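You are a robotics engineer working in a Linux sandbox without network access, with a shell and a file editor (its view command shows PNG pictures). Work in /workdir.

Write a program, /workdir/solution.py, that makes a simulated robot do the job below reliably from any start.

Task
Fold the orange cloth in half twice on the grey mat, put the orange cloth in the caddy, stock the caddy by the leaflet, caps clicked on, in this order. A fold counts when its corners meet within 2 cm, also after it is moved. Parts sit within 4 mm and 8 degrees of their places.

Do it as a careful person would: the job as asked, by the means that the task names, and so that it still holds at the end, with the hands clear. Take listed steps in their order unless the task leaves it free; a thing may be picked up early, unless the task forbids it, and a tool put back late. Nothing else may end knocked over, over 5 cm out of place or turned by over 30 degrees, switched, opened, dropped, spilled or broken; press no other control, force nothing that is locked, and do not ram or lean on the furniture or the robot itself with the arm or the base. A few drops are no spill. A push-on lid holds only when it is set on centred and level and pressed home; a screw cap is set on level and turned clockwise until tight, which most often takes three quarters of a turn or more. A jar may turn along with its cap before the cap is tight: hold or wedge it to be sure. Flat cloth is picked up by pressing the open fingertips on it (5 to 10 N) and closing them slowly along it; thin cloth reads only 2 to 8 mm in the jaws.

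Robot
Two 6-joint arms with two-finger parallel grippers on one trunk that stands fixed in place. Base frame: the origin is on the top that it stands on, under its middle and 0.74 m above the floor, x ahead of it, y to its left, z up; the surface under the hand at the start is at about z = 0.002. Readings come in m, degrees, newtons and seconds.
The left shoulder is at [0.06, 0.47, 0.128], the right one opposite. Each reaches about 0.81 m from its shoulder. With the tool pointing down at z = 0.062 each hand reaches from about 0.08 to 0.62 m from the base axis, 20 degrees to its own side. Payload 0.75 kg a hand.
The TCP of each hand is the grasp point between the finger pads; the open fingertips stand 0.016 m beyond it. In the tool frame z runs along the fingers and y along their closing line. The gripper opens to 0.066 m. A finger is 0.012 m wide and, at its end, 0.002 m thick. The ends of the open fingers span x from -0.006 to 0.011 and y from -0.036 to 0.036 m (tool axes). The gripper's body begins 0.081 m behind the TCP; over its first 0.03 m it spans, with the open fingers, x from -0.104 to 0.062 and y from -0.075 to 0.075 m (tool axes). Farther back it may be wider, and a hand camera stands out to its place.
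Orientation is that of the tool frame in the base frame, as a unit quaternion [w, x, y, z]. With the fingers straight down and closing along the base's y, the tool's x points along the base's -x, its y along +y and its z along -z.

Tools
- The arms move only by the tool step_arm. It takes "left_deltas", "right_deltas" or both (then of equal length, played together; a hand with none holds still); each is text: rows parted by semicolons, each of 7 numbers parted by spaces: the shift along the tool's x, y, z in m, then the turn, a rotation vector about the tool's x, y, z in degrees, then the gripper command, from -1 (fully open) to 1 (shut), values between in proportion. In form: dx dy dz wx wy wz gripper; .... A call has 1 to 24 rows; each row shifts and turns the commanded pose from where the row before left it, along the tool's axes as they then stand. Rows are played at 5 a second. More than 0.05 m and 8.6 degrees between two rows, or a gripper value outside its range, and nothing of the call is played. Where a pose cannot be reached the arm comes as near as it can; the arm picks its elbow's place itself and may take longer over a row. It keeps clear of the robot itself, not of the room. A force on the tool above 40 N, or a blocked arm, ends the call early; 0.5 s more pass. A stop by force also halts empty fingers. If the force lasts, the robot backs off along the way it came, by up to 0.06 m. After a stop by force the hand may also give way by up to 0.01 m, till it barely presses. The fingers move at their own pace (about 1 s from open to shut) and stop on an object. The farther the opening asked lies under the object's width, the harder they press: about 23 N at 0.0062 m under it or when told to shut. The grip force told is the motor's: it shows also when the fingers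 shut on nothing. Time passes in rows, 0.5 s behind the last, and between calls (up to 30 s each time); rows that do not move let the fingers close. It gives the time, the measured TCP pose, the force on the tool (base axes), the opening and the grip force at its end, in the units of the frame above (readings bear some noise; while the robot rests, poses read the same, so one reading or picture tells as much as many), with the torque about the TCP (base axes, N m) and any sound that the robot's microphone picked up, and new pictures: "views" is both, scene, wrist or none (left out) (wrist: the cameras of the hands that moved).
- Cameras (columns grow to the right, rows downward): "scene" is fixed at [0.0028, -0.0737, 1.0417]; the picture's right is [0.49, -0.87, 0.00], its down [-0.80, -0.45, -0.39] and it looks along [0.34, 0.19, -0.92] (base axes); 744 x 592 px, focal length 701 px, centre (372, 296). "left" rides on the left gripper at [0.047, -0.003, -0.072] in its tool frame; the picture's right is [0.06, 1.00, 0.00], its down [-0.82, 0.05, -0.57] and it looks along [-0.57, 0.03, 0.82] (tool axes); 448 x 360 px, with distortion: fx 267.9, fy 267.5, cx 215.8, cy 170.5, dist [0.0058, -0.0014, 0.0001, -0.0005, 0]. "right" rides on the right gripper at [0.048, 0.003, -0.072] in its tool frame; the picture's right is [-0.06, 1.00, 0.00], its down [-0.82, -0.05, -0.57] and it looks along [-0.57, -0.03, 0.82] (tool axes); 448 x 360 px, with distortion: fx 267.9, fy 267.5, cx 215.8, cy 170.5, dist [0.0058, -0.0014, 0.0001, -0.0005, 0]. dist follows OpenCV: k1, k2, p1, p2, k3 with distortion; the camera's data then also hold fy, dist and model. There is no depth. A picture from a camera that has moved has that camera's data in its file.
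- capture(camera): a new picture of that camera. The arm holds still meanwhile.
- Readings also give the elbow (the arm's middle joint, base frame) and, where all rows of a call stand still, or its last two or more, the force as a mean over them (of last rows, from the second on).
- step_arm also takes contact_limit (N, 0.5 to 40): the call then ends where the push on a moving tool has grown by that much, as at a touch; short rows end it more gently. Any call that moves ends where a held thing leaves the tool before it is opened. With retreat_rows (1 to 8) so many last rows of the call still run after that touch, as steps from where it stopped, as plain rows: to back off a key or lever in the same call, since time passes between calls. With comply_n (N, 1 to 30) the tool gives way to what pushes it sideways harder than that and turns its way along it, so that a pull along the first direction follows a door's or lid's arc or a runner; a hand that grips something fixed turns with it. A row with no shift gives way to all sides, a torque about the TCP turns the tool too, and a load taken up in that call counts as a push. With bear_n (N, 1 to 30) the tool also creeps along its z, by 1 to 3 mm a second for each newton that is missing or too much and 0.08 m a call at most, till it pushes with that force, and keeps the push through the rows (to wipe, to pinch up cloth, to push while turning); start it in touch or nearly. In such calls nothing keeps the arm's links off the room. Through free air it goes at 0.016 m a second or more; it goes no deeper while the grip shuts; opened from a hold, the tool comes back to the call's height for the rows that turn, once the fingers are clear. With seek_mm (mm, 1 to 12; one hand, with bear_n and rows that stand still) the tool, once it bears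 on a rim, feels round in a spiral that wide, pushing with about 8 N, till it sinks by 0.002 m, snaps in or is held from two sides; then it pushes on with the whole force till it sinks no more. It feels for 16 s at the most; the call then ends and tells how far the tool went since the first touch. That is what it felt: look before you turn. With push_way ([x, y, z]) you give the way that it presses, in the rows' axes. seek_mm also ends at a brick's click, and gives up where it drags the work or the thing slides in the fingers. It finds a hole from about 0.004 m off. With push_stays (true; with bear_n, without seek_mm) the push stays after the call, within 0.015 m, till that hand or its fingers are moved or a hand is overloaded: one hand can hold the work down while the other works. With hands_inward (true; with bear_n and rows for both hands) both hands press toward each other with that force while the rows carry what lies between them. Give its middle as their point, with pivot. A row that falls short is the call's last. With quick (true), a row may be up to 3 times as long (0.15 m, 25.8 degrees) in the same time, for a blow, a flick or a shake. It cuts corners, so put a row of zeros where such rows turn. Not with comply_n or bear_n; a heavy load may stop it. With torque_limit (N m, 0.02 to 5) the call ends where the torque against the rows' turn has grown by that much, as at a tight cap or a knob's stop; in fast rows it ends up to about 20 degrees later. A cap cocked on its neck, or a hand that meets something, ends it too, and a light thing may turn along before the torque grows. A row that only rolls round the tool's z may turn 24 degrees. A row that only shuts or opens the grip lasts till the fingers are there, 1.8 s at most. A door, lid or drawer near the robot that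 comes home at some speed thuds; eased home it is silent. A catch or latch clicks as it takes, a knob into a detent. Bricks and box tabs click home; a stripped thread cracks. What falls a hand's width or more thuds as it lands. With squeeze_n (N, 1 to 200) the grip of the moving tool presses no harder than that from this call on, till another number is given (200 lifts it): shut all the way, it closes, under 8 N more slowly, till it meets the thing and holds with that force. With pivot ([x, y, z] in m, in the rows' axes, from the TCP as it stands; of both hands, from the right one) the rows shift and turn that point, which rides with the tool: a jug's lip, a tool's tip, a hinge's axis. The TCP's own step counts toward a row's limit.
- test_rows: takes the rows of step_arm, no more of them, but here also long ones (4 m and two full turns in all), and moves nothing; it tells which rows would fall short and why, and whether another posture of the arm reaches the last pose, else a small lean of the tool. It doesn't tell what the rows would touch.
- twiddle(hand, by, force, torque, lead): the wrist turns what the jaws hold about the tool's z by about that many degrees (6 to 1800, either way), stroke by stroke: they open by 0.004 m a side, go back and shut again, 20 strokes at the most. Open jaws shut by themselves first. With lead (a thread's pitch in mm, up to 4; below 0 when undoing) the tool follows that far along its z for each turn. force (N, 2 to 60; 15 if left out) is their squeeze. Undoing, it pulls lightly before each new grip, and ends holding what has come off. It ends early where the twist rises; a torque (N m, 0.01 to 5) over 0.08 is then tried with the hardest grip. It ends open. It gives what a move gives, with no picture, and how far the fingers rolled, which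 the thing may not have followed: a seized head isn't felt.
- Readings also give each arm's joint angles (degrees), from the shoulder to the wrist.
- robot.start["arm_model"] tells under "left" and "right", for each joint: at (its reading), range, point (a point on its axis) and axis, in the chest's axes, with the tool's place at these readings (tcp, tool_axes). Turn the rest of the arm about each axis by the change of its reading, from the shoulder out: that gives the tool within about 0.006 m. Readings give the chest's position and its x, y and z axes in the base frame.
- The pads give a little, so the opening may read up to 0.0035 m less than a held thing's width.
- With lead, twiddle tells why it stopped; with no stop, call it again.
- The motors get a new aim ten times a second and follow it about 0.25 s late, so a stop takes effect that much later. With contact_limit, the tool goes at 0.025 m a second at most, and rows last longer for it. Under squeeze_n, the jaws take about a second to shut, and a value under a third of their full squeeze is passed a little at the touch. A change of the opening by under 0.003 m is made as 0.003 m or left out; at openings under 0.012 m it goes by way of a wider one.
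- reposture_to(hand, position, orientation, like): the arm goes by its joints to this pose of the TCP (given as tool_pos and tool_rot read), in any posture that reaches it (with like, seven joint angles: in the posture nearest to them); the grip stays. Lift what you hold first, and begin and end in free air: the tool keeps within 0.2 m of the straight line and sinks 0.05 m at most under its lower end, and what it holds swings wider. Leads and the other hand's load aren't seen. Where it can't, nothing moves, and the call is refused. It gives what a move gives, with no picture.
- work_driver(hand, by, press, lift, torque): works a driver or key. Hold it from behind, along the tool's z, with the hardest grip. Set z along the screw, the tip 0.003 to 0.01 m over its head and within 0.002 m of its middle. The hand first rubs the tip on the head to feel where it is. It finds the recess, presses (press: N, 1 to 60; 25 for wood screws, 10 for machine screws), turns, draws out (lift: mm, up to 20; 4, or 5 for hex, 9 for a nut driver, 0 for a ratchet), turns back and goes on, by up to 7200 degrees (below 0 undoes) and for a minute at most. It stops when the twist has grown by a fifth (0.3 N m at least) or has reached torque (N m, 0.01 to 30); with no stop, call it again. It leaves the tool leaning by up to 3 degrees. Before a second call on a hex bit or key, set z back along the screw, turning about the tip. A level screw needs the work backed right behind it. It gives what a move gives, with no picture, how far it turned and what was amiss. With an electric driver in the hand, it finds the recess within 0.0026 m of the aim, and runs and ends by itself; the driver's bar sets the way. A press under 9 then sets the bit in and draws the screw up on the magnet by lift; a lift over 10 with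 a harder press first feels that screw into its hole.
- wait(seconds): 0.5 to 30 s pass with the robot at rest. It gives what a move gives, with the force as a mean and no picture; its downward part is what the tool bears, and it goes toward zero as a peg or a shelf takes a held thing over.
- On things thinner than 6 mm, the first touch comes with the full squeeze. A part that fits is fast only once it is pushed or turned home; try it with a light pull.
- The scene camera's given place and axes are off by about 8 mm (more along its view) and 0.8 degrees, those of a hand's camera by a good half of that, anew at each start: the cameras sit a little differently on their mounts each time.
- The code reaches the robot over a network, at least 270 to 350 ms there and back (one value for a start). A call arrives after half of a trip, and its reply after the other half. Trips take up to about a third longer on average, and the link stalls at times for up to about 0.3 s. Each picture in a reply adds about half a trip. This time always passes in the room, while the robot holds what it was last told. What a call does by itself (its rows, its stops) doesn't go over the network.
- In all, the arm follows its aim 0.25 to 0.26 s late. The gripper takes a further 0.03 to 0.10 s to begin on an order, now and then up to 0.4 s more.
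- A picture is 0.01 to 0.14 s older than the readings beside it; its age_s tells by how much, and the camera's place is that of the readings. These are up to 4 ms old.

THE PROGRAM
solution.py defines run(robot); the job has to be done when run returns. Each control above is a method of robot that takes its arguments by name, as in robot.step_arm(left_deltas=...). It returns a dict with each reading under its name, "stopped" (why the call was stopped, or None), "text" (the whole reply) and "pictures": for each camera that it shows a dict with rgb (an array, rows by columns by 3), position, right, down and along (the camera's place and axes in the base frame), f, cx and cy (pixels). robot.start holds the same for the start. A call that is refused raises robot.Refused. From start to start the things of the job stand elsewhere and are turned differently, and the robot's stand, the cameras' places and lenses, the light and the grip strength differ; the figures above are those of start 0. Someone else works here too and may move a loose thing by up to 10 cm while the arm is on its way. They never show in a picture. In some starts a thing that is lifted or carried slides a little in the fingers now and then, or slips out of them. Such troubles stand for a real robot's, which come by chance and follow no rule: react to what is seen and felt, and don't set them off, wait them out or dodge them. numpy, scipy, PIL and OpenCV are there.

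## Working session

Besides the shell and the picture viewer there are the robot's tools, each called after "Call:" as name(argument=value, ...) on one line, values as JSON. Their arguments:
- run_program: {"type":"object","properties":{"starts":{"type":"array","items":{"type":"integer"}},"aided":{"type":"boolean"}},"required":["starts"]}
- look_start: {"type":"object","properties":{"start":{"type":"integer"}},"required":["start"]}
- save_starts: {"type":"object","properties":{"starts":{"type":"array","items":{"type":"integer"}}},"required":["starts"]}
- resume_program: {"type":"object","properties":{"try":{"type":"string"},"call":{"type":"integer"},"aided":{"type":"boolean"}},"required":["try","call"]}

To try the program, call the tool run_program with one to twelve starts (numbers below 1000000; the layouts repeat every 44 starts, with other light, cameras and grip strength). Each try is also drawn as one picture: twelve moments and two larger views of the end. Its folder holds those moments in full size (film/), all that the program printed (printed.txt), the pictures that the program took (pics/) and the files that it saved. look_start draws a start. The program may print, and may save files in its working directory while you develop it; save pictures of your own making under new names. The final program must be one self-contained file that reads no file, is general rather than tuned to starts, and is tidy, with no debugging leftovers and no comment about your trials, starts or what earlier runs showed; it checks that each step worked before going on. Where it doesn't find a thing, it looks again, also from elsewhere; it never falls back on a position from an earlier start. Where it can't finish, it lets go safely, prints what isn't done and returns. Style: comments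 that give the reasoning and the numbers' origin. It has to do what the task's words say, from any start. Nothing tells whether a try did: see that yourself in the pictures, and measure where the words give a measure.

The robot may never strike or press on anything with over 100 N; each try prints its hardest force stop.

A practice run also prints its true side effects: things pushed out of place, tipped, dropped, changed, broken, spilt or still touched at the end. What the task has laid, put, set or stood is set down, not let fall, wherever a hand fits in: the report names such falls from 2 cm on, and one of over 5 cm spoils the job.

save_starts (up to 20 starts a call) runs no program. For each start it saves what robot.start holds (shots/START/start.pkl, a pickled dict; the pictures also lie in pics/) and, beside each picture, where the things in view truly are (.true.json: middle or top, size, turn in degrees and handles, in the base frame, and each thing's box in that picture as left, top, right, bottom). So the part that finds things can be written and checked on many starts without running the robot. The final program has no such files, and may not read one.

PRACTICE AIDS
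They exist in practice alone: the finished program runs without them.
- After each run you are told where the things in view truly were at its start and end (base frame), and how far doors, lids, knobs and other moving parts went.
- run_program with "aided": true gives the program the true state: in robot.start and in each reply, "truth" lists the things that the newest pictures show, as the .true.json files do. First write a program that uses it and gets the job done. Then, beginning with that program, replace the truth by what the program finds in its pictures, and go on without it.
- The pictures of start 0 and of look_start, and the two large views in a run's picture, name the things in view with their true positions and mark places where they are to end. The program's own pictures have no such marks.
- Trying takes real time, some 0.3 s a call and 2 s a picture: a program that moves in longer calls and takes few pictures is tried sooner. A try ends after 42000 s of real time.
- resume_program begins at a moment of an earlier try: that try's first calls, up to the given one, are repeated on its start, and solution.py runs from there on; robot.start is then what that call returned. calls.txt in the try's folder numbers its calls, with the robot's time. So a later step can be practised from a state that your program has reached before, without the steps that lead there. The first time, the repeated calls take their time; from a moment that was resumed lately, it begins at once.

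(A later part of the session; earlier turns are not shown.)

```bash
cd /workdir && cat src/g_cloth.py
```

```text
# ---------------------------------------------------------------------------------------------
# Handling the cloth
# ---------------------------------------------------------------------------------------------

PINCH = 0.032       # a narrower pinch raises too low a pleat to hold
WEDGE = 0.062
# The headings along which the two folds are laid. They bring the corner that holds all four layers
# nearest to the left hand, which alone reaches the caddy.
STRIP_WAY, PACKET_WAY = 68, 182
LEANS = range(-30, 46, 5)
BANKS = (0, -15, 15, -30, 30, -45, 45)


def raised(stance, z):
    """Poses with the lowest corner of the fingertips, which are 0.01 wide, at this height."""
    return {side: tip_pose(at_height(tip, z + 0.005 * abs(np.sin(np.radians(angles[1])))), angles)
            for side, (tip, angles) in stance.items()}


def one_step(poses):
    return {side: [pose] for side, pose in poses.items()}


def shifted(arms, side, shift):
    p, R = arms.pose(side)
    return p + shift, R


def rise(arms, sides, height=0.05):
    return arms.move_all({side: [shifted(arms, side, UP * 0.02), shifted(arms, side, UP * height)]
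                          for side in sides}, step=0.012)


def downward(arms, side, force=5):
    """The options with which a call presses straight down; 5 N take hold of cloth."""
    return {"bear_n": force, "push_way": (-arms.pose(side)[1][2]).round(4).tolist()}


def lower(arms, stance, top):
    """Bring the fingertips to just over the cloth; the arms are too stiff to go further unfelt."""
    arms.move_all(one_step(raised(stance, top + 0.012)), step=0.01, rest=1)
    arms.settle(raised(stance, top + 0.008), 0.0015)
    arms.move_all(one_step(raised(stance, top + 0.004)), rest=1)


def come_down(arms, sheet, stance, opening, top=CLOTH_Z, at_hems=False):
    """Lower the hands after a close look. Gives the stance as that mends it, or None if the cloth is gone.

    Only hands at a flat hem are mended: the camera looks aslant, and so misplaces what is raised.
    """
    arms.jaws.update(dict.fromkeys(stance, opening))
    travel(arms, raised(stance, top + 0.05), look=True)
    mended = {}
    for side, (tip, angles) in stance.items():
        view = arms.view(side)
        shift = sheet.shift_in(view, tip) if at_hems else 0
        if shift is None or not sheet.still_in(view, tip):
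            dbg("## GONE")  #DBG
            return None
        mended[side] = tip + shift, angles
    lower(arms, mended, top)
    return mended


def slide(arms, side, shift):
    """Drag the layer on top by this much and lift off. The soft arm lags, so it is led on by its readings."""
    goal, opening = arms.tip(side) + shift, arms.jaws[side]
    for first in (True, False, False, False):
        short = at_height(goal - arms.tip(side), 0)
        if first or short @ unit(shift) > 0.002:
            track = arms.track({side: [shifted(arms, side, short + unit(shift) * 0.004)]}, 0.005)[side]
            arms.play({side: [(arms.joints(side), opening)] * 4 * first + track + track[-1:]}, **downward(arms, side, 2))
    dbg("slid", (shift * 1e3).round(), ((arms.tip(side) - goal) * 1e3).round())  #DBG
    rise(arms, [side])


def holds_cloth(arms, side):
    """One layer reads 0.0012, a pleat 0.002 and more, and empty fingers less than 0.0005."""
    return arms.opening(side) > 0.001


def pinch(arms, side, place, inward, top, attempts=3):
    """Press and shut the lowered fingers. Where the edge slides out of them, they try further in."""
    (tip, angles), opening = place, arms.jaws[side]
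    for attempt in range(attempts):
        if attempt:
            arms.jaws[side] = opening
            rise(arms, [side], 0.025)
            lower(arms, {side: (tip + toward(inward) * 0.003 * attempt, angles)}, top)
        arms.play({side: [(arms.joints(side), opening)] * 5}, squeeze_n=200, **downward(arms, side))
        # Under a limit to their squeeze the jaws shut within the one row.
        arms.play({side: [(arms.joints(side), 0)]}, squeeze_n=20, **downward(arms, side))
        dbg("pinch", side, arms.opening(side))  #DBG
        if holds_cloth(arms, side):
            return True
    return False


def lift(arms, stance):
    """Lift the pinched cloth a little. Says whether all hands hold it; if not, all let go."""
    if all(holds_cloth(arms, side) for side in stance):
        arms.move_all(one_step(raised(stance, 0.04)), step=0.008, tied=True)
        if all(holds_cloth(arms, side) for side in stance):
            return True
    dbg("## MISS", [arms.opening(side) for side in stance])  #DBG
    arms.move_all(one_step(raised(stance, 0.014)), step=0.008, tied=True)
    let_go(arms, stance)
    return False


def take(arms, sheet, stance, opening, top=CLOTH_Z, at_hems=False):
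    """Come down, pinch and lift. Says whether all hands hold the cloth."""
    stance = come_down(arms, sheet, stance, opening, top, at_hems)
    if not stance:
        return False
    for side, place in stance.items():
        pinch(arms, side, place, heading(sheet.middle - place[0]), top)
    return lift(arms, stance)


def let_go(arms, sides, opening=0.026):
    arms.set_jaws(dict.fromkeys(sides, opening), rows=2)
    rise(arms, sides)


def swung(before, after):
    """Routes from stance to stance. Two hands go round their middle, which keeps the cloth taut."""
    steps = np.linspace(0, 1, 7)
    routes = {side: between(side, tip_pose(*before[side]), tip_pose(*after[side]), steps) for side in after}
    if len(routes) == 2:
        tips = [np.array([p + R @ TIP for p, R in routes[side]]) for side in SHOULDER]
        lines = tips[0] - tips[1]
        slack = (np.linspace(norm(lines[0]), norm(lines[-1]), len(steps)) - norm(lines))[:, None] * unit(lines)
        for side, sign in zip(SHOULDER, (1, -1)):
            routes[side] = [(p + sign * gap / 2, R) for (p, R), gap in zip(routes[side], slack)]
    return {side: route[1:] for side, route in routes.items()}


def lay(arms, plan, opening=0.026):
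    """Follow a plan of plan_laying() and let go. If one hand loses the cloth, the other lays it down."""
    paces = [(0.015, 2), (0.015, 4)] + [(0.012, 0)] * (len(plan) - 4) + [(0.006, 1)]   # the rests calm its swing
    for k, (step, rest) in enumerate(paces, 1):
        routes = swung(plan[1], plan[2]) if k == 2 else {side: [tip_pose(*place)] for side, place in plan[k].items()}
        if not (arms.move_all(routes, step=step, rest=rest, tied=True)
                or arms.move_all({side: route[-1:] for side, route in routes.items()}, step=step, rest=rest, tied=True)):
            dbg("## STOP", arms.reply["stopped"])  #DBG
            break
        dbg_leg(arms, k)  #DBG
    dbg("laid with", [arms.opening(side) for side in plan[0]], [arms.reply[side + "_contact_force"] for side in plan[0]])  #DBG
    let_go(arms, plan[0], opening)


def corner_choices(corner, along, across):
    """Pinches at a corner with the pleat along one edge, so that it sends no wave into the cloth."""
    tip = corner + toward(along) * 0.009 + toward(across) * (PINCH / 2 + 0.004)
    return [(2 * abs(off), tip, (along + flip + off, lean, 0))
            for flip in (0, 180) for off in range(-48, 49, 8) for lean in LEANS]


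def edge_choices(edge, inward):
    """Pinches whose pleat runs inward from an edge."""
    return [(3 * abs(off), edge + toward(inward) * 0.01, (inward + flip + off, lean, 0))
            for flip in (0, 180) for off in (0, -6, 6, -12, 12) for lean in LEANS]


def margin_choices(edge, inward, inset, leans):
    """The same from outside, leaning so that only the fingertips' outer corners touch, at this inset."""
    return [(0, edge + toward(inward) * (inset + 0.005 * np.cos(np.radians(lean))), (inward, lean, 0)) for lean in leans]


def carried(room, before, tips, yaws):
    """The next stance: at these places, at about these yaws and tilted as need be.

    No wrist may pass the end of its range: it would roll back the long way and wring the cloth.
    """
    choices = {}
    for side, (_, (yaw, *tilt)) in before.items():
        roll = wrist_roll(side, before[side]) - (yaws[side] - yaw)
        places = [(2 * abs(off) + np.hypot(lean - tilt[0], bank - tilt[1]), tips[side], (yaws[side] + off, lean, bank))
                  for off in (0, -12, 12, -24, 24) for lean in LEANS for bank in {tilt[1], *BANKS}]
        choices[side] = [choice for choice in places if abs(wrist_roll(side, choice[1:]) - roll) < 130]
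    return best_stance(room, choices, 0)


def glide(length, drag):
    """Stops (way still to go, height) that brush a hanging cloth's hem on the mat and lay it down.

    The hands go further than they sink, by drag, which sweeps the hem back and pulls it straight.
    """
    return [(length + drag, length + 0.02), (length - 0.025, length - 0.03), (0.012, 0.03), (0, 0.014)]


def plan_laying(room, choices, opening, ends, turns, way, stops):
    """Stances that pinch the cloth, lift it straight up, turn it and go along way to the ends, or None."""
    for stance in good_stances(room, choices, opening, (0, 0.05)):
        yaws = {side: angles[0] for side, (_, angles) in stance.items()}
        legs = [({side: at_height(tip, stops[0][1]) for side, (tip, _) in stance.items()}, yaws)]
        legs += [({side: at_height(end - toward(way) * back, z) for side, end in ends.items()},
                  {side: yaws[side] + turns[side] for side in stance}) for back, z in stops]
        plan = [stance]
        for tips, turned in legs:
            plan.append(plan[-1] and carried(room, plan[-1], tips, turned))
        dbg_plan(plan)  #DBG
        if plan[-1]:
            return plan
    return None
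```

```bash
cd /workdir && cat src/f_sheet.py && cat dev/hook.py
```

```text
# ---------------------------------------------------------------------------------------------
# Seeing the cloth
# ---------------------------------------------------------------------------------------------

SIDE = 0.278        # of the cloth, as it measures lying flat
CLOTH_Z = 0.004     # the top of one layer on the mat


class Sheet:
    """The cloth's outline as the views show it at the height of an edge that lies on the mat."""

    @classmethod
    def seen_in(cls, views, middle, z=CLOTH_Z):
        """The largest orange thing round this place, or None."""
        grid = Map(middle - 0.36, middle + 0.36, 0.001)
        masks, seen = zip(*(grid.warp(view, view.orange(), z) for view in views))
        share = (np.array(masks) * seen).sum(0) / np.maximum(np.sum(seen, 0), 1)
        found = blobs(share > 0.5, 5000)
        dbg_views(views)  #DBG
        return cls(grid, ndimage.binary_fill_holes(found[0]), share, np.any(seen, 0)) if found else None

    def __init__(self, grid, mask, share, seen):
        self.grid, self.mask, self.share = grid, mask, share
        self.unseen = np.sum(grow(mask, 3) & ~seen)
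        self.area = self.mask.sum() * self.grid.cell ** 2 / SIDE ** 2
        self.middle = self.grid.to_table(np.argwhere(self.mask).mean(0)[::-1], 0)
        rim = max(cv2.findContours(self.mask.astype(np.uint8), cv2.RETR_EXTERNAL, cv2.CHAIN_APPROX_NONE)[0], key=len)
        self.yaw = cv2.minAreaRect(rim)[2]
        # The outline runs anticlockwise, with a point for each mm.
        rim = ndimage.gaussian_filter1d(rim[::-1, 0].astype(float), 1, 0, mode="wrap")
        run = np.r_[0, np.cumsum(norm(np.diff(rim, axis=0)))]
        self.rim = self.grid.to_table(np.stack([np.interp(np.arange(run[-1]), run, c) for c in rim.T], 1), 0)

    def border(self, way):
        """The straight line along the side that faces about this way, as (point, outward heading)."""
        way += wrap(self.yaw - way, 90)
        offsets = self.rim - self.middle
        out, along = offsets @ toward(way), offsets @ toward(way + 90)
        keep = (out > 0) & (np.abs(along) < 0.75 * np.abs(along).max())
        fit = least_squares(lambda line: line[0] + line[1] * along[keep] - out[keep], [np.median(out[keep]), 0],
                            loss="cauchy", f_scale=0.001).x
        return self.middle + toward(way) * fit[0], way - np.degrees(np.arctan(fit[1]))

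    def frame(self, way):
        """Where the four borders meet, anticlockwise from the corner ahead and to the left."""
        lines = [self.border(way + 90 * k) for k in range(4)]
        normals = np.array([toward(h)[:2] for _, h in lines])
        reach = np.array([p @ toward(h) for p, h in lines])
        return np.array([at_height(np.linalg.solve(normals[[k, k - 3]], reach[[k, k - 3]]), 0) for k in range(4)])

    def shape(self, way):
        """The frame's sides, and how far each of its corners lies off the outline."""
        frame = self.frame(way)
        return norm(frame - np.roll(frame, -1, 0)), np.array([norm(self.nearest(p) - p) for p in frame])

    def shift_in(self, view, near):
        """How far a close view has the outline round this place shifted, or None if it is not there."""
        along = unit(np.roll(self.rim, -3, 0) - np.roll(self.rim, 3, 0))
        points = self.rim + UP * CLOTH_Z
        keep = np.flatnonzero((norm(self.rim - at_height(near, 0)) < 0.05) & view.sees(points))[::2]
        points, outward = points[keep], np.cross(along[keep], UP)
        i, found, _ = view.find_edges(points, along[keep], outward, -view.tealness, 18, 0.15)
        beyond = ((view.on_plane(found, CLOTH_Z) - points[i]) * outward[i]).sum(1)
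        # The second term keeps the shift from running along a straight edge.
        fit = least_squares(lambda shift: np.r_[outward[i, :2] @ shift - beyond, shift * 0.7], [0, 0],
                            loss="cauchy", f_scale=0.001)
        dbg("shift", (fit.x * 1e3).round(1), np.sum(np.abs(fit.fun[:-2]) < 0.003), len(keep))  #DBG
        return np.r_[fit.x, 0] if np.sum(np.abs(fit.fun[:-2]) < 0.003) >= 0.35 * len(keep) else None

    def still_in(self, view, near):
        """Whether a close view has most of the cloth round this place where it was."""
        points = self.grid.points(CLOTH_Z)[::2, ::2]
        inside = grow(self.mask, -5)[::2, ::2] & (norm(points - near) < 0.035) & view.sees(points)
        orange = sample(view.orange(), view.pixels(points[inside]), 0, False) > 0
        dbg("still", orange.sum(), inside.sum())  #DBG
        return orange.sum() >= 0.6 * inside.sum()

    def nearest(self, p):
        return self.rim[np.argmin(norm(self.rim - at_height(p, 0)))]

    def edge(self, p, way):
        """Where a line from p leaves the cloth, as a mean over the width of a pinch."""
        offsets = self.rim - at_height(p, 0)
        near = (np.abs(offsets @ toward(way + 90)) < 0.016) & (offsets @ toward(way) > 0)
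        return at_height(p, 0) + toward(way) * np.median(offsets[near] @ toward(way))

    def peaks(self):
        """Points of the outline that may be corners: (doubt, index in the outline, inward heading).

        A corner that lies free is sharp, square and at the same place in all views; the end of a
        fold is blunter, and as it stands higher the views disagree about it.
        """
        def chords(mm):
            return [unit(np.roll(self.rim, -sign * mm, 0) - self.rim) for sign in (1, -1)]

        def angles(mm):
            ahead, behind = chords(mm)
            return np.degrees(np.arctan2(np.cross(ahead, behind)[:, 2], (ahead * behind).sum(1))) % 360

        fine, mid, coarse = angles(5), angles(11), angles(22)
        disputed = ndimage.uniform_filter(4 * self.share * (1 - self.share), 21)
        result = []
        for k in np.flatnonzero((mid == ndimage.minimum_filter1d(mid, 31, mode="wrap")) & (mid < 145)):
            doubt = max(0, fine[k] - 105) + abs(mid[k] - 92) / 2 + abs(coarse[k] - 88) / 2
            doubt += 200 * sample(disputed, self.grid.to_cells(self.rim[k:k + 1]))[0]
            result.append((doubt, k, heading(sum(chords(22))[k])))
        return sorted(result)

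    def hems(self):
        """Pairs of peaks that may be the ends of one hem, as (doubt, [(corner, along the hem, across it)] * 2).

        Between neighbouring corners the outline is no longer than the hem and winds little; on
        its way to the opposite corner it has to get round a third one.
        """
        ways = np.roll(self.rim, -8, 0) - np.roll(self.rim, 8, 0)
        ways = np.degrees(np.arctan2(ways[:, 1], ways[:, 0]))
        winding = np.abs(wrap(np.roll(ways, -1) - ways))
        result = []
        for (doubt, i, inward), (other_doubt, j, other_inward) in itertools.permutations(self.peaks()[:8], 2):
            between_them = np.arange(i, i + (j - i) % len(self.rim)) % len(self.rim)
            chord = self.rim[j] - self.rim[i]
            if 0.1 < norm(chord) < SIDE + 0.012 and len(between_them) < 0.55 * len(self.rim):
                ends = (self.rim[i], inward - 45, inward + 45), (self.rim[j], other_inward + 45, other_inward - 45)
                askew = abs(wrap(ends[0][1] - heading(chord))) + abs(wrap(ends[1][1] - heading(-chord)))
                doubts = (doubt, other_doubt, askew / 6, winding[between_them[18:-18]].sum() / 5,
                          max(0, len(between_them) - 1000 * SIDE) / 2, 300 * max(0, 0.18 - norm(chord)))
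                dbg_hem(ends, doubts)  #DBG
                result.append((sum(doubts), ends))
        return sorted(result, key=lambda hem: hem[0])


def hems_in(view, near, outward):
    """How far out from a place the outline lies, and the hem of a layer on top that ends short of it.

    Seen from outside, that hem is a thin dark line. Both may run a little askew.
    """
    out, along = np.arange(-0.035, 0.025, 0.00025), np.arange(-0.035, 0.036, 0.001)[:, None]
    falls, lines = [], []
    for slope in np.arange(-0.2, 0.21, 0.02):
        points = near + (out + slope * along)[..., None] * toward(outward) + along[..., None] * toward(outward + 90)
        seen, pixels = view.sees(points), view.pixels(points)
        tealness, light = ((sample(image, pixels) * seen).sum(0) / np.maximum(seen.sum(0), 1) for image in (view.tealness, view.light))
        enough = ndimage.minimum_filter1d(seen.sum(0), 13) > 20
        falls.append((np.roll(tealness, -4) - np.roll(tealness, 4)) * enough)
        lines.append((np.minimum(np.roll(light, -5), np.roll(light, 5)) - light) * enough)
    outline = out[6 + np.argmax(np.max(falls, 0)[6:-6])]
    darkness = np.max(lines, 0) * (out < outline - 0.0025) * (out > max(out[6], outline - 0.028))
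    dbg("hems %.1f %.1f %.3f" % (outline * 1e3, out[darkness.argmax()] * 1e3, darkness.max()), np.sort(darkness[np.abs(out - out[darkness.argmax()]) > .003])[-1].round(3))  #DBG
    return outline, out[darkness.argmax()] if darkness.max() > 0.02 else outline


def work_place(world):
    """Where the cloth is spread: as far left as the mat, the caddy and the right hand's reach allow."""
    x, y, _ = world.pose("mat")[0]
    caddy = world.point("caddy", box_points(BLOCK[0], TRAY[1], 1))[:, 1].min()
    return np.array([x - 0.035, min(0.03, y + MAT_HALF[0] - 0.004, caddy - 0.02) - SIDE / 2 - 0.016, 0])


def look_at_cloth(arms, caddy_first=False):
    """Three views from nearly straight above, turned so that the fingers hide different parts.

    If they miss some of the cloth, more are added from round about.
    """
    arms.jaws.update(dict.fromkeys(SHOULDER, FULL_OPENING))
    place, tray, views = work_place(arms.world), arms.world.point("caddy", TRAY_MIDDLE), []
    on_mat = [("right", place + [*offset, 0]) for offset in ((0.03, 0), (0.03, 0.1), (0, -0.12), (-0.08, 0.03))]
    at_caddy = [("left", tray + [*offset, 0]) for offset in ((0, 0), (-0.1, -0.08))]
    for side, target in at_caddy + on_mat if caddy_first else on_mat + at_caddy:
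        others, fresh = {other: PARKED[other] for other in SHOULDER if other != side}, []
        for turn in (60, 0, -60):
            pose = looking_at(target, heading(target - SHOULDER[side]) + turn, -20, 0.245)
            if reachable(side, *pose):
                travel(arms, {side: pose, **({} if fresh else others)}, look=True)
                fresh.append(arms.view(side))
        arms.world.adjust(fresh, ("mat", "caddy"), CLOSE)
        views += fresh
        sheet = Sheet.seen_in(views, target)
        if sheet and sheet.unseen < 150:
            break
    if not sheet:
        raise Trouble("the cloth was not found")
    return sheet
# ---- dev only ----
import pickle, os, sys, time, traceback
np.set_printoptions(precision=4, suppress=True, linewidth=220)
LOG = []; TAG = ['']; OFF = [0]
def dbg(*a):
    with open('dbg.txt', 'a') as f: print(*a, file=f)
def dbg_tag(t): TAG[0] = t; dbg('##', t)
def dbg_img(name, im):
    os.makedirs('dbg', exist_ok=True); cv2.imwrite('dbg/%03d_%s.jpg' % (len(LOG) - 1, name), im)
def dbg_move(arms, tracks, options):
    r = arms.reply; LOG[-1][1]['_state'] = arms.world.state.copy()
    extra = [l for l in r['text'].split('\n') if not l.startswith(('left_', 'right_', 'chest', 'left joints', 'right joints', 'time_s', 'truth', 'stops so far'))]
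    g=hands_gap({s:arms.pose(s) for s in SHOULDER})
    if g<.012:dbg('## GAP %.0f'%(g*1e3))
    for s in tracks:
        dbg('%3d %4.0f' % (len(LOG) - 1, r['time_s']), s[0], 'n%d' % len(tracks[s]), np.round(arms.tip(s), 4), 'e', np.round(difference(arms.pose(s), arms.world.tool_pose(s, tracks[s][-1][0])), 1), 'F', r[s + '_contact_force'], 'op', r[s + '_opening'], r[s + '_grasp_force'], options or '', str(extra)[:300] if extra else '')
def dbg_truth(name):
    for _, r in LOG[::-1]:
        for t in r.get('truth', []):
            if t['name'] == name: return t
class Rec:
    def __init__(s, robot):
        s.r = robot; s.start = robot.start; s.Refused = robot.Refused; LOG.append(('start', dict(robot.start)))
    def __getattr__(s, name):
        def f(**k):
            r = getattr(s.r, name)(**k); d = dict(r); d['_call'] = (name, k); LOG.append((TAG[0], d)); return r
        return f
def dbg_key(r): return tuple(np.round(np.r_[r['time_s'], r['left_tool_pos'], r['right_tool_pos']], 4).tolist())
def dbg_save(name, arms, **extra):
    """state for resuming at the present call"""
    a = {k: v for k, v in vars(arms).items() if k not in ('robot', 'world', 'reply')}
    pickle.dump((dbg_key(arms.reply), dict(vars(arms.world)), a, extra), open('state_%s_%d.pkl' % (name, OFF[0] + len(LOG) - 1), 'wb'))
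    dbg('saved', name, OFF[0] + len(LOG) - 1, arms.reply['time_s'])
def dbg_resume(robot):
    """arms, extra for a resumed try, or None"""
    import glob
    if robot.start['time_s'] == 0: return None
    key = np.array(dbg_key(robot.start)); best = None
    for f in glob.glob('/workdir/runs/*/state_*.pkl'):
        try: k, w, a, extra = pickle.load(open(f, 'rb'))
        except Exception: continue
        d = np.abs(np.array(k) - key) @ np.r_[0.001, np.ones(6)]
        if best is None or d < best[0]: best = d, f, w, a, extra
    d, f, w, a, extra = best; dbg('resumed', f, d); OFF[0] = int(f[:-4].split('_')[-1])
    world = World(); vars(world).update(w); arms = Arms(robot, world); vars(arms).update({k: v for k, v in a.items() if k not in ('told', 'lead')})
    return arms, extra
def dbg_begin(robot):
    got = dbg_resume(robot)
    if got: return got[0]
    arms = Arms(robot, World()); survey(arms); w = arms.world
    for s in SHOULDER: dbg(s, np.round(w.arm(s), 1))
    for t, n in (('mat', 'grey mat'), ('caddy', 'teal cleaning caddy')): dbg(t, w.pose(t)[0], heading(w.pose(t)[1][:, 0]), dbg_truth(n))
    dbg_save('survey', arms); return arms
def dev_run(robot, main):
    try: main(Rec(robot))
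    except Exception: dbg(traceback.format_exc()); print(traceback.format_exc().split("\n")[-2][-120:])
    finally:
        for _, r in LOG:
            if 'pictures' in r: r['pictures'] = {c: {**P, 'rgb': None, 'png': cv2.imencode('.png', P['rgb'])[1]} for c, P in r['pictures'].items()}
        pickle.dump(LOG, open('log.pkl', 'wb'))
LIKE = []
def dbg_like(*a): LIKE.append(a)
SH=dict(zip(['bottle','blower','tube','pot','blue cap','black cap','lid'],['white spray bottle','red air blower','yellow swab tube','green putty pot','blue bottle cap','black tube cap','green pot lid']))
def dbg_name(): return os.getcwd().split('/')[-1].replace('start','')
def dbg_part(v,poses,tag):
    if not LOG:return
    im=cv2.resize(np.ascontiguousarray(v.rgb[...,::-1]),None,fx=2,fy=2,interpolation=cv2.INTER_CUBIC)
    P=[PARTS[n].outline(v,p)[0] for n,p in poses]+[v.world.point('caddy',e.at) for e in(CADDY_EDGES,RIM_EDGES)];P=np.vstack(P)
    for p in v.pixels(P)[v.depth(P)>.02]:cv2.circle(im,tuple(np.clip((p+.5)*2-.5,-1e4,1e4).round().astype(int).tolist()),2,(255,0,255),-1)
    cv2.putText(im,dbg_name()+' %d '%(len(LOG)-1)+tag,(3,40),0,1.4,(0,255,255),3);dbg_img('P_'+tag.replace(' ',''),im)
def dbg_lost(arms,name,load):
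    dbg('## LOST',name,'held' if load else 'pick',arms.reply['stopped'])
    if 'truth' in LOG[0][1]:arms.robot.capture(camera='scene');dbg(dbg_truth(SH[name]))
def dbg_result(arms,room,name):
    if 'truth' not in LOG[0][1]:return
    arms.robot.capture(camera='left');t=dbg_truth(SH[name]);c=dbg_truth('teal cleaning caddy');own=(np.array(t['centre'])-c['centre'])@rot_z(c['yaw'])
    dbg('## RESULT',name,((np.r_[own[:2],t['foot_top_z'][0]]-room.stocked[name])*1e3).round(1),t['tilt'],'caddy',c['centre'][:2],c['yaw'])
def dbg_held(arms,load,own=None):
    v=arms.view('left');dbg_part(v,[(load.name,load.pose(v.tool))],'held '+load.name)
    if 'truth' not in LOG[0][1]:return
    t=dbg_truth(SH[load.name]);c=dbg_truth('teal cleaning caddy');f=load.pose(arms.pose('left'))[0]
    tp=arms.world.point('caddy',(at_height(np.array(t['centre'])-c['centre'],0))@rot_z(c['yaw']))
    d=(at_height(tp,t['foot_top_z'][0])-f)@arms.pose('left')[1]
    dbg('true',(d*1e3).round(1),t['tilt'],'' if own is None else ('off',((tp-arms.world.point('caddy',own))@arms.pose('left')[1]*1e3)[:2].round(1).tolist()))
def dbg_at(arms,load,aim,f=''):
    dbg("at",f,((load.pose(arms.pose(HAND))[0]-aim)@arms.pose(HAND)[1]*[1e3,1e3,-1e3]).round(1),arms.reply["left_contact_force"][2],(arms.reply["stopped"] or "")[:12],arms.snaps)
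HEMS=[]
def dbg_hem(e,d):HEMS.append((e,d))
VIEWS=[[]];CORN=[None]
def dbg_views(v):VIEWS[0]=v
def dbg_shift(arms):
    t=dbg_truth('grey mat');p,R=arms.world.pose('mat');A=rot_z(wrap(heading(R[:,0])-90,180))
    return lambda q:at_height(p+A@(np.array(q)-t['top']),q[2])
def dbg_corners(arms):
    t=dbg_truth('orange cloth')
    if not t:return np.zeros((0,3))
    f=dbg_shift(arms);c=CORN[0]=np.array([f(q) for q in t['own_corners']])
    dbg('cloth',(c*1e3).round().astype(int).tolist(),t['lies_open'],t['top_z'],'sides',(norm(c-np.roll(c,1,0))*1e3).round().astype(int),'diag',(norm(c[:2]-c[2:])*1e3).round().astype(int))
    return c
def dbg_pair(d,corners,way=0):
    c=CORN[0];f=lambda p:'?' if c is None else (lambda d:str(d.argmin()) if d.min()<.012 else '%d~'%d.argmin() if d.min()<.03 else 'x')(norm(c[:,:2]-p[:2]))
    dbg('## pair','%d%s'%(d,'b' if way<0 else 'f'),'-'.join(f(v[0]) for v in corners.values()))
def dbg_plan(x):dbg('plan',[{s[0]:np.round(np.r_[st[s][0][:2]*1e3,wrap(st[s][1][0]),st[s][1][1:]]).astype(int).tolist() for s in st} if st else None for st in x])
def dbg_look(arms,sh,folds,way=None):
    tag=['heap' if len([1 for t,_ in LOG if t])==0 else 'laid','strip','packet','tray'][folds];dbg_tag(tag);c=dbg_corners(arms)
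    sides,gaps=sh.shape([0,STRIP_WAY,PACKET_WAY,PACKET_WAY][folds]);m=''
    if len(c) and folds:
        D=norm(c[:,None]-c);m='MIS %d'%(1e3*(np.sort(D,1)[:,1].max() if folds==1 else D.max()))
    dbg('sheet %s %.3f'%(tag,sh.area),(sides*1e3).round().astype(int).tolist(),(gaps*1e3).round().astype(int).tolist(),m,'unseen',sh.unseen)
    dbg_sheet(sh,c,tag,.19 if folds<2 else .12);dbg_save(tag,arms)
def dbg_sheet(sh,c,tag,half=.19):
    cell=half/300;u=np.arange(half,-half,-cell)[:600];m=sh.middle;X,Y=np.meshgrid(m[0]+u,m[1]+u,indexing='ij');P=np.stack([X,Y,X*0+.004],-1)
    acc=np.zeros((600,600,3));n=np.zeros((600,600,1))
    for v in VIEWS[0]:
        px=v.pixels(P).astype(np.float32);im=cv2.remap(np.ascontiguousarray(v.rgb[...,::-1]),px[...,0],px[...,1],cv2.INTER_CUBIC);s=v.sees(P)[...,None];acc+=im*s;n+=s
    im=(acc/np.maximum(n,1)).astype(np.uint8);f=lambda p:(int((m[1]+half-p[1])/cell),int((m[0]+half-p[0])/cell))
    for k,p in enumerate(c):cv2.circle(im,f(p),4,(0,255,0),2);cv2.putText(im,str(k),f(p),0,1,(255,255,255),2)
    cv2.putText(im,dbg_name()+' '+tag,(3,40),0,1.4,(0,255,255),3);dbg_img('S_'+tag,im)

FILM=[0]
def dbg_leg(arms,k):
    if not FILM[0]:return
    r=arms.robot.capture(camera='scene');P=r['pictures']['scene'];t=dbg_truth('orange cloth');c=np.array(t['own_corners']);D=norm(c[:,None]-c)
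    m=np.array(t['centre'])-P['position'];u=int(P['cx']+P['f']*(m@P['right'])/(m@P['along']));v=int(P['cy']+P['f']*(m@P['down'])/(m@P['along']))
    im=np.pad(P['rgb'][...,::-1],((200,200),(200,200),(0,0)))[v+90:v+310,u+90:u+310];im=cv2.resize(np.ascontiguousarray(im),(600,600),interpolation=cv2.INTER_CUBIC)
    cv2.putText(im,'leg%d %d'%(k,D.max()*1e3),(3,40),0,1.4,(0,255,255),3);dbg_img('S_leg',im);dbg('leg',k,(c*1e3).round().astype(int).tolist(),[(arms.tip(s)*1e3).round().astype(int).tolist() for s in SHOULDER])
def variant(V):
    """next variant of a batch of resumes"""
    try:k=int(open('/workdir/dev/count').read())
    except Exception:k=0
    open('/workdir/dev/count','w').write(str(k+1));dbg('pinch variant',V[k%len(V)]);return V[k%len(V)]

def dbg_snap(arms,name,side='right'):
    im=cv2.resize(np.ascontiguousarray(arms.view(side).rgb[0:300,70:370,::-1]),(600,600),interpolation=cv2.INTER_CUBIC);cv2.putText(im,dbg_name()+' '+name,(3,40),0,1.4,(0,255,255),3);dbg_img('T_'+name.replace(' ',''),im)
REL={}
def dbg_rel(arms,tag,inward=None):
    """corners as upper 1, lower 1, lower 2, upper 2: outward, along, up"""
    if 'truth' not in LOG[0][1]:return
    arms.robot.capture(camera='scene');c=np.array(dbg_truth('orange cloth')['own_corners'])
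    if inward is not None:REL['u']=-toward(inward)
    u=REL['u'];v=np.cross(UP,u)
    if tag=='start':
        a=[k for k in range(4) if c[k]@v>c.mean(0)@v];pairs=[(k,[j for j in((k+1)%4,(k-1)%4) if j not in a][0]) for k in a];pairs.sort(key=lambda p:-c[list(p),2].sum()-.3*(c[list(p)]@u).sum())
        REL['k']=[pairs[0][0],pairs[1][0],pairs[1][1],pairs[0][1]]
    c=c[REL['k']]
    if inward is not None:REL['o']=c[1:3].mean(0)
    o=REL['o'];dbg('rel',tag,(np.c_[(c-o)@u,(c-o)@v,c[:,2]]*1e3).round().astype(int).tolist())
def dbg_ends(arms,points,ways,tag):
    for p,way in zip(points,ways):
        R=tool_rot(way,0);cam=at_height(p,.13)-toward(way)*.045;pose=cam-R@[.047,0,-.072],R;arms.jaws['right']=FULL_OPENING
        if reachable('right',*pose):
            travel(arms,{'right':pose},look=True);dbg_snap(arms,tag);LOG[-1][1]['_end']=(tag,p,way)
```

```bash
cd /workdir && cat src/d_room.py src/h_stock.py
```

```text
# ---------------------------------------------------------------------------------------------
# Keeping clear of things
# ---------------------------------------------------------------------------------------------


def box_points(low, high, spacing=0.014):
    ticks = [np.linspace(a, b, 2 + int((b - a) / spacing)) for a, b in zip(low, high)]
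    grid = np.stack(np.meshgrid(*ticks), -1).reshape(-1, 3)
    return grid[((grid == low) | (grid == high)).any(1)]


def box_distance(points, low, high):
    beyond = np.maximum(low - points, points - high)
    return norm(np.maximum(beyond, 0)) + np.minimum(beyond.max(-1), 0)


def post_distance(points, foot, radius, height):
    """Distance from an upright cylinder."""
    out, up = norm(points[..., :2] - foot[:2]) - radius, points[..., 2] - foot[2] - height
    return np.hypot(np.maximum(out, 0), np.maximum(up, 0)) + np.minimum(np.maximum(out, up), 0)


# Pictures show the gripper's body as a cross within its stated box: the fingers' rail, a housing
# on a stalk, the camera opposite it, and the wrist behind them (tool frame).
HAND_BOXES = np.array([[[-0.035, -0.075, -0.125], [0.035, 0.075, -0.081]],
                       [[-0.106, -0.027, -0.145], [-0.035, 0.027, -0.081]],
                       [[0.035, -0.013, -0.1], [0.064, 0.013, -0.065]],
                       [[-0.038, -0.038, -0.24], [0.038, 0.038, -0.125]]])
BODY_POINTS = np.vstack([box_points(*box) for box in HAND_BOXES])
FOREARM_RADIUS = 0.045


def finger_points(opening):
    """Points round both fingers, which widen from their ends as finger_lines() tells."""
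    back = np.linspace(0, 0.09, 16)[:, None, None]
    across, out = np.linspace(0, 1, 5)[:, None], np.linspace(0, 1, 3)
    x = (0.0074 + 0.18 * back) * across + np.maximum(-0.0028 - 0.363 * back, -0.033) * (1 - across)
    y = opening / 2 + np.minimum(0.002 + 0.511 * back, 0.042) * out
    finger = np.stack(np.broadcast_arrays(x, y, TIP[2] - back), -1).reshape(-1, 3)
    return np.vstack([finger, finger * [1, -1, 1]])


def forearm_points(side, pose):
    elbow, wrist = forward(side, inverse(side, *pose))[2][2:4]
    return np.linspace(elbow, wrist, 9)


def hands_gap(poses):
    """The room between the two hands and their forearms."""
    gaps = []
    for side, other in itertools.permutations(poses):
        (p, R), (q, S) = poses[side], poses[other]
        for points, radius in ((p + BODY_POINTS[::2] @ R.T, 0), (forearm_points(side, (p, R)), FOREARM_RADIUS)):
            gaps += [box_distance((points - q) @ S, *box).min() - radius for box in HAND_BOXES]
    left, right = (forearm_points(side, poses[side]) for side in SHOULDER)
    return min(*gaps, norm(left[:, None] - right).min() - 2 * FOREARM_RADIUS)


class Room:
    """What stands on the table."""

    def __init__(self, world):
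        self.world = world
        self.feet, self.stocked = {}, {}    # of the parts: on the table, and in the caddy's frame

    def parts(self):
        return {**self.feet, **{name: self.world.point("caddy", own) for name, own in self.stocked.items()}}

    def on_table(self, p):
        """Whether a part can stand here: beside the caddy, short of the leaflet, within reach."""
        return (box_distance(self.world.own("caddy", p), BLOCK[0], TRAY[1]) > 0.003
                and -0.08 < p[0] < self.world.pose("mat")[0][0] + 0.21
                and 0.09 < norm((p - SHOULDER["left"])[:2]) < 0.68)

    def distance(self, points, skip=()):
        # The leaflet leans back by 36 degrees from about the mat's far edge, on the caddy's side.
        mat = self.world.pose("mat")[0]
        leaflet = np.maximum((mat[0] + 0.168 - points[:, 0]) * 0.81 + points[:, 2] * 0.59,
                             mat[1] + 0.21 - points[:, 1])
        found = [leaflet, mat[0] + 0.36 - points[:, 0], post_distance(points, np.zeros(3), 0.045, 1)]
        found += [post_distance(points, shoulder, 0.075, 0.06) for shoulder in SHOULDER.values()]
        own = self.world.own("caddy", points)
        inside_tray = (TRAY_HALF - np.abs(own - TRAY_MIDDLE)[:, :2]).min(1)
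        found += [box_distance(own, *BLOCK), np.maximum(box_distance(own, *TRAY), inside_tray)]
        for name, foot in self.parts().items():
            if name not in skip:
                found += [post_distance(points, foot, *post) for post in PARTS[name].posts]
        return np.min(found, 0)

    def clearance(self, pose, opening, skip=()):
        """The least room round the hand. The table counts only for what is not a finger."""
        p, R = pose
        body, fingers = p + BODY_POINTS @ R.T, p + finger_points(opening) @ R.T
        return min(body[:, 2].min(), self.distance(np.vstack([body, fingers]), skip).min())


def tip_pose(tip, angles):
    """The TCP pose that has the fingertips' end at this place; angles as tool_rot() takes them."""
    R = tool_rot(*angles)
    return tip - R @ TIP, R


def strain(side, pose):
    """A cost, in the measure of degrees of tilt, that grows as the elbow straightens."""
    return 3 * max(0, 62 - inverse(side, *pose)[2]) if reachable(side, *pose) else np.inf


def wrist_roll(side, place):
    return inverse(side, *tip_pose(*place))[5]


def stances(room, side, choices, opening, rises=(0,), skip=(), most=30):
    """The usable ones among (cost, fingertip place, angles), best first, also when so much higher."""
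    rated = [(cost + np.hypot(*angles[1:]) + max(strain(side, tip_pose(tip + UP * h, angles)) for h in rises),
              tip, angles) for cost, tip, angles in choices]
    usable = []
    for cost, tip, angles in sorted(rated, key=lambda choice: choice[0]):
        if cost == np.inf or len(usable) == most:
            break
        clear = min(room.clearance(tip_pose(tip + UP * h, angles), opening, skip) for h in rises)
        if clear > 0.008:
            usable.append((cost + 3000 * max(0, 0.022 - clear), tip, angles))
    return sorted(usable, key=lambda choice: choice[0])


def good_stances(room, choices, opening, rises=(0,)):
    """For one hand or two that leave each other room: {side: (fingertip place, angles)}, best first.

    There is one for each way round that the wrists can be rolled.
    """
    each = [[(cost, place, wrist_roll(side, place) > 0)
             for cost, *place in stances(room, side, options, opening, rises, most=60)]
            for side, options in choices.items()]
    given = set()
    for together in sorted(itertools.product(*each), key=lambda pair: sum(choice[0] for choice in pair)):
        _, places, rolls = zip(*together)
        poses = {side: tip_pose(*place) for side, place in zip(choices, places)}
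        if rolls not in given and (len(poses) == 1 or hands_gap(poses) > 0.02):
            given.add(rolls)
            yield dict(zip(choices, places))


def best_stance(room, choices, opening, rises=(0,)):
    return next(good_stances(room, choices, opening, rises), None)


def aloft(side, pose):
    """The pose lifted to the safe height, and drawn toward the shoulder if that overstretches the arm."""
    p, R = at_height(pose[0], max(pose[0][2], SAFE_Z)), pose[1]
    while inverse(side, p, R)[2] < 42:
        p = p + 0.005 * unit(at_height(SHOULDER[side] - p, 0))
    return p, R


def travel(arms, goals, look=False):
    """Up to the safe height, across and down. A hand that would be in the way is parked first."""
    def routes(ends):
        return {side: [aloft(side, arms.pose(side)), aloft(side, end), end] for side, end in ends.items()}

    def roomy(ends):
        ways = {side: [arms.pose(side)] * 9 for side in SHOULDER}
        ways.update({side: between(side, *route[:2], np.linspace(0.2, 1, 8)) + route[2:]
                     for side, route in routes(ends).items()})
        return all(hands_gap(dict(zip(ways, poses))) > 0.015 for poses in zip(*ways.values()))

    if not roomy(goals):
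        arms.move_all(routes(PARKED))
    return arms.move_all(routes(goals), look=look)
# ---------------------------------------------------------------------------------------------
# Stocking the caddy
# ---------------------------------------------------------------------------------------------

HAND = "left"       # the parts and the caddy stand on its side
# The leaflet's steps after the cloth: (part, socket, what it goes on, its foot's height on that).
LEAFLET = (("bottle", 0, None, 0), ("blue cap", 0, "bottle", 0.072), ("blower", 1, None, 0),
           ("tube", 2, None, 0), ("black cap", 2, "tube", 0.068),
           ("pot", 3, None, 0), ("lid", 3, "pot", 0.036))
PADS = np.array([0.0, 0.0, 0.009])    # where the pads meet a part, in the tool frame


class Slipped(Exception):
    """What the hand held has left it."""


def left_view(arms, room, load=None):
    """The hand's picture, with a note of where parts cover it."""
    view = arms.view(HAND)
    view.covered = covers(view, room, room.feet)
    if load:
        view.covered |= load.part.cover(view, load.pose(view.tool))
    view.covered = grow(view.covered, 3)
    return view


def left_views(arms, room, poses, load=None):
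    views = []
    for pose in poses:
        travel(arms, {HAND: pose}, look=True)
        views.append(left_view(arms, room, load))
    return views


def note_parts(room, views, names):
    """Find these parts anew, the striking ones first."""
    for name in names:
        room.feet.pop(name, None)
    for name in (name for name in PARTS if name in names):
        foot = find_part(room, name, views)
        if foot is not None:
            room.feet[name] = foot


def look_round(arms, room):
    """Find the caddy and all loose parts again; for what stays missing, look from other sides."""
    loose = [name for name in PARTS if name not in room.stocked]
    arms.jaws[HAND] = FULL_OPENING
    views = seek_caddy(arms, room)
    note_parts(room, views, loose)
    missing = [name for name in loose if name not in room.feet]
    if missing:
        note_parts(room, views + left_views(arms, room, ELSEWHERE), missing)
    dbg("found", {n: (f[:2] * 1e3).round().astype(int).tolist() for n, f in room.feet.items()})  #DBG


def seek_caddy(arms, room, load=None):
    views = []
    for poses in ([pair[HAND] for pair in SURVEY], ELSEWHERE):
        views += left_views(arms, room, poses, load)
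        if caddy_in_place(room.world, views) or find_caddy(room.world, views, ("mat",)):
            return views
    raise Trouble("the caddy was not found")


def best_yaw(room, tip, opening, skip):
    """The turn of the upright hand that leaves it most room, as far as that matters."""
    outward = heading(tip - SHOULDER[HAND])

    def cost(turn):
        poses = [tip_pose(at_height(tip, z), (outward + turn, 0, 0)) for z in (tip[2], SAFE_Z)]
        return (abs(turn) / 20 + 3000 * max(0, 0.02 - room.clearance(poses[0], opening, skip))
                + max(strain(HAND, pose) for pose in poses))
    return outward + min(range(-150, 151, 10), key=cost)


class Load:
    """A part in the fingers. own is its pose in the tool frame, with x toward the camera."""

    def __init__(self, arms, name, foot):
        self.arms, self.name, self.part, self.origin = arms, name, PARTS[name], foot
        p, R = arms.pose(HAND)
        self.own = R.T @ (foot - p) * [1, 0, 1], np.diag([1.0, -1.0, -1.0])
        self.grasped = self.own[0][0]

    def held(self):
        # The pads give by up to 0.0035 and the rubber bulb by some more.
        return self.arms.opening(HAND) > 2 * self.part.radius - 0.009

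    def check(self):
        if not self.held():
            raise Slipped

    def pose(self, tool):
        return tool[0] + tool[1] @ self.own[0], tool[1] @ self.own[1]

    def height_over(self, place):
        return self.pose(self.arms.pose(HAND))[0][2] - place[2]

    def mend(self, tool, foot):
        """Take up where the foot was seen. The grasp explains 2 mm; for more it has swung on the pads."""
        own = (foot - tool[0]) @ tool[1]
        swing = own[0] - np.clip(own[0], self.grasped - 0.002, self.grasped + 0.002)
        self.own = own, rot_y(np.degrees(swing / (own - PADS)[2])) @ np.diag([1.0, -1.0, -1.0])

    def tool_for(self, foot, yaw):
        """The tool pose that has the part upright with its foot here."""
        R = tool_rot(yaw)
        R = rot(np.degrees(np.cross(R @ self.own[1][:, 2], UP))) @ R
        return foot - R @ self.own[0], R


def descend(arms, pose, heights):
    """Down to the pose by stages. Each mends the last one's miss without turning a joint back."""
    return all(arms.move(HAND, (pose[0] + UP * h, pose[1]), step=0.012, rest=1) for h in heights)


def confirm(room, name, view):
    """The foot of a part as this view has it, if it stands about where it is expected, or None."""
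    part, free, expected = PARTS[name], [unhidden(view, room, name)], room.parts()[name]
    pose = part.fit([view], upright(expected), STANDING, free)
    dbg("see", name, ((pose[0] - expected) * 1e3).round(1), np.round(part.likeness([view], pose, free)[0], 2)); dbg_part(view, [(name, pose)], "over " + name)  #DBG
    return at_height(pose[0], expected[2]) if part.likeness([view], pose, free)[0] > 0.4 else None


def pick_up(arms, room, name):
    """Take hold of a standing part from above. Gives its Load, or None if it has to be sought."""
    part = PARTS[name]
    opening = min(2 * part.radius + 0.018, FULL_OPENING)

    def over(height, back=0.0):
        return tip_pose(room.feet[name] - toward(yaw) * back + UP * height, (yaw, 0, 0))

    # Things get moved, so it and the tall parts round it are looked at before the hand goes down.
    yaw = best_yaw(room, room.feet[name] + UP * part.grip, opening, (name,))
    arms.jaws[HAND] = FULL_OPENING
    view, = left_views(arms, room, [over(0.18, 0.04)])
    for other in ("blower", "tube", "pot", "bottle"):
        found = find_part(room, other, [view]) if other in room.feet else None
        if found is not None and norm(found - room.feet[other]) > 0.015:
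            return None
    found = confirm(room, name, view)
    if found is None:
        return None
    room.feet[name], arms.jaws[HAND] = found, opening
    if not arms.move(HAND, over(0.15), over(part.height + 0.012), look=True):
        return None
    found = confirm(room, name, arms.view(HAND))
    if found is None:
        return None
    room.feet[name] = found
    if not descend(arms, over(part.grip), (0.008, 0)):
        return None
    arms.set_jaws({HAND: 0}, look=True, squeeze_n=part.squeeze)
    load = Load(arms, name, found)
    dbg("grip", name, arms.opening(HAND), arms.reply["left_grasp_force"], (load.own[0] * 1e3).round(1)); dbg_held(arms, load)  #DBG
    if not load.held():
        arms.set_jaws({HAND: opening})
        return None
    del room.feet[name]
    return load


def arc_middle(view, centre, radius, image):
    """The middle of a level circle, from the falling edge along its side toward the camera, or None."""
    outward = np.array([toward(heading(view.at - centre) + a) for a in range(-64, 65, 8)])
    for span in (7, 4, 3):
        points = centre + radius * outward
        i, found, _ = view.find_edges(points, np.cross(UP, outward), outward, image, span, 0.25)
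        if len(i) < 11:
            return None
        beyond = norm(view.on_plane(found, centre[2]) - centre) - radius
        fit = least_squares(lambda shift: outward[i, :2] @ shift - beyond, [0, 0], loss="cauchy", f_scale=3e-4)
        centre = centre + [*fit.x, 0]
    return centre


def take_aim(arms, room, load, own, rim, skip):
    """Bring a part over its place. Gives that place as the arm has to aim at it and the hand's yaw."""
    world, part = room.world, load.part
    for _ in range(3):
        yaw = best_yaw(room, world.point("caddy", own) + UP * (part.grip + 0.008), 2 * part.radius + 0.01, skip)
        p, R = load.tool_for(world.point("caddy", own), yaw)
        view, = left_views(arms, room, [(at_height(p, SAFE_Z), R)], load)
        load.check()
        if caddy_in_place(world, [view]):
            break
        seek_caddy(arms, room, load)
    else:
        raise Trouble("the caddy does not stay in its place")
    p, R = load.tool_for(world.point("caddy", own), yaw)
    arms.move(HAND, (at_height(p, SAFE_Z), R), (p + UP * (rim + 0.018), R), look=True)
    load.check()
    view = left_view(arms, room, load)
    caddy_in_place(world, [view], CLOSE)
    return view.for_arm(world.point("caddy", own)), yaw


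def feel_about(arms, load, aim, yaw, count, pitch):
    """Tool poses for so many tries round the aim, each with the part lifted clear over it first.

    The play of a fit is finer than the arm's aim. The tries follow a sunflower's spiral.
    """
    for k in range(count):
        p, R = load.tool_for(aim + pitch * np.sqrt(k) * toward(137.5 * k), yaw)
        height = load.height_over(aim)
        if k:
            arms.push(HAND, shifted(arms, HAND, UP * 0.005), rows=2)
        arms.move(HAND, (p + UP * (height + (0.003 if k else -0.002)), R), rest=1)
        load.check()
        yield p, R


def sink(arms, load, aim, pose, heights):
    """Lower a part by stages for as long as it follows, so that it meets a rim with a few N only."""
    for height in heights:
        way = load.height_over(aim) - height
        if way > 0.002:
            arms.push(HAND, (pose[0] + UP * height, pose[1]), rows=2 + int(way / 0.006))
            dbg_at(arms, load, aim)  #DBG
        if load.height_over(aim) > height + 0.0025:
            return False
    return True


def set_in(arms, room, load, socket, aim, yaw, pitch):
    """One try at lowering a part into its socket, which leaves it half a mm of play all round."""
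    # Held a little away from the camera, the foot leaves a dark gap to the socket's rim that shows where both are.
    for back in (0.002, 0.005):
        p, R = load.tool_for(aim + toward(yaw) * back, yaw)
        arms.move(HAND, (p + UP * (SOCKET_DEPTH + 0.012), R), (p + UP * (SOCKET_DEPTH + 0.006), R), step=0.006, look=True)
        load.check()
        view = arms.view(HAND)
        mouth, foot = room.world.point("caddy", SOCKETS[socket]), load.pose(view.tool)[0]
        level = np.exp(view.light)
        level /= np.median(level[view.teal()])
        seen = arc_middle(view, mouth, SOCKET_RADII[socket], -level), arc_middle(view, foot, load.part.profile[0, 1], level)
        dbg("gap", [None if a is None else ((a - b) @ R * 1e3)[:2].round(1).tolist() for a, b in zip(seen, (mouth, foot))]); dbg_held(arms, load, SOCKETS[socket])  #DBG
        if all(middle is not None for middle in seen):
            aim = view.for_arm(seen[0] - UP * SOCKET_DEPTH)
            load.mend(view.tool, seen[1])
            break
    for p, R in feel_about(arms, load, aim, yaw, 5, pitch):
        if sink(arms, load, aim, (p, R), SOCKET_DEPTH - np.array([0.003, 0.007])):
            arms.push(HAND, (p, R), 3)
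            dbg_at(arms, load, aim, 3)  #DBG
            # A part that has slid down between the fingers meets the floor that much sooner.
            if load.height_over(aim) < 0.008:
                return True
    return False


def press_on(arms, load, aim, yaw, rim, pitch):
    """One try at pressing a cap home, which is heard as a snap."""
    descend(arms, load.tool_for(aim, yaw), (rim + 0.009, rim + 0.003))
    snaps = arms.snaps
    for k, (p, R) in enumerate(feel_about(arms, load, aim, yaw, 10, pitch)):
        # Half a mm off, a cap stops on the neck's bead, 4 to 9 mm high; much force there would twist it.
        # One that has slid in the fingers only seems to stop there, so a fair push is tried now and then.
        if sink(arms, load, aim, (p, R), (max(rim - 0.005, 0.004), 0.004, 0)) or k % 3 == 2:
            for force in (8, 13, 18, 23, 28, 33):
                short = load.height_over(aim)
                if arms.snaps > snaps or (short > 0.003 and force > 18):
                    break
                arms.push(HAND, (p + UP * short, R), force, 2)
                dbg_at(arms, load, aim, force)  #DBG
        if arms.snaps > snaps:
            return True
    return False


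def put_in(arms, room, load, socket, under, seat):
    """Set a part in its socket or press a cap on. Says whether it got home."""
    part = load.part
    own = SOCKETS[socket] + UP * (seat - SOCKET_DEPTH)
    rim = PARTS[under].height - seat if under else SOCKET_DEPTH
    for pitch in (0.0007, 0.001):
        aim, yaw = take_aim(arms, room, load, own, rim, (under,))
        if under:
            home = press_on(arms, load, aim, yaw, rim, pitch)
        else:
            home = set_in(arms, room, load, socket, aim, yaw, pitch)
        arms.push(HAND, arms.pose(HAND), rows=2)
        if home:
            arms.set_jaws({HAND: 2 * part.radius + 0.01}, rows=2)
            room.stocked[load.name] = own
        arms.move(HAND, shifted(arms, HAND, UP * (part.height - part.grip + 0.02)), step=0.012)
        if home:
            return True
    return False


def put_back(arms, room, load):
    """Stand a part where it came from. A new grasp mends whatever it did in the fingers."""
    part = load.part
    opening = min(2 * part.radius + 0.018, FULL_OPENING)
    p, R = load.tool_for(load.origin, best_yaw(room, load.origin + UP * part.grip, opening, ()))
    travel(arms, {HAND: (p + UP * 0.015, R)})
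    sink(arms, load, load.origin, (p, R), (0.008, 0.003, -0.002))
    arms.set_jaws({HAND: opening}, rows=4)
    room.feet[load.name] = load.origin
    arms.move(HAND, shifted(arms, HAND, UP * (part.height - part.grip + 0.02)), step=0.012)


def stock(arms, room):
    for name, *place in LEAFLET:
        dbg_tag(name); dbg_save("pre" + name.replace(" ", ""), arms, feet=room.feet, stocked=room.stocked)  #DBG
        for attempt in range(5):
            if attempt or name not in room.feet:
                look_round(arms, room)
            load = name in room.feet and pick_up(arms, room, name)
            try:
                if load and put_in(arms, room, load, *place):
                    break
                if load:
                    put_back(arms, room, load)
            except Slipped:
                pass
            dbg_lost(arms, name, load)  #DBG
        else:
            raise Trouble(f"the {name} is not in its place")
        dbg_result(arms, room, name)  #DBG
```

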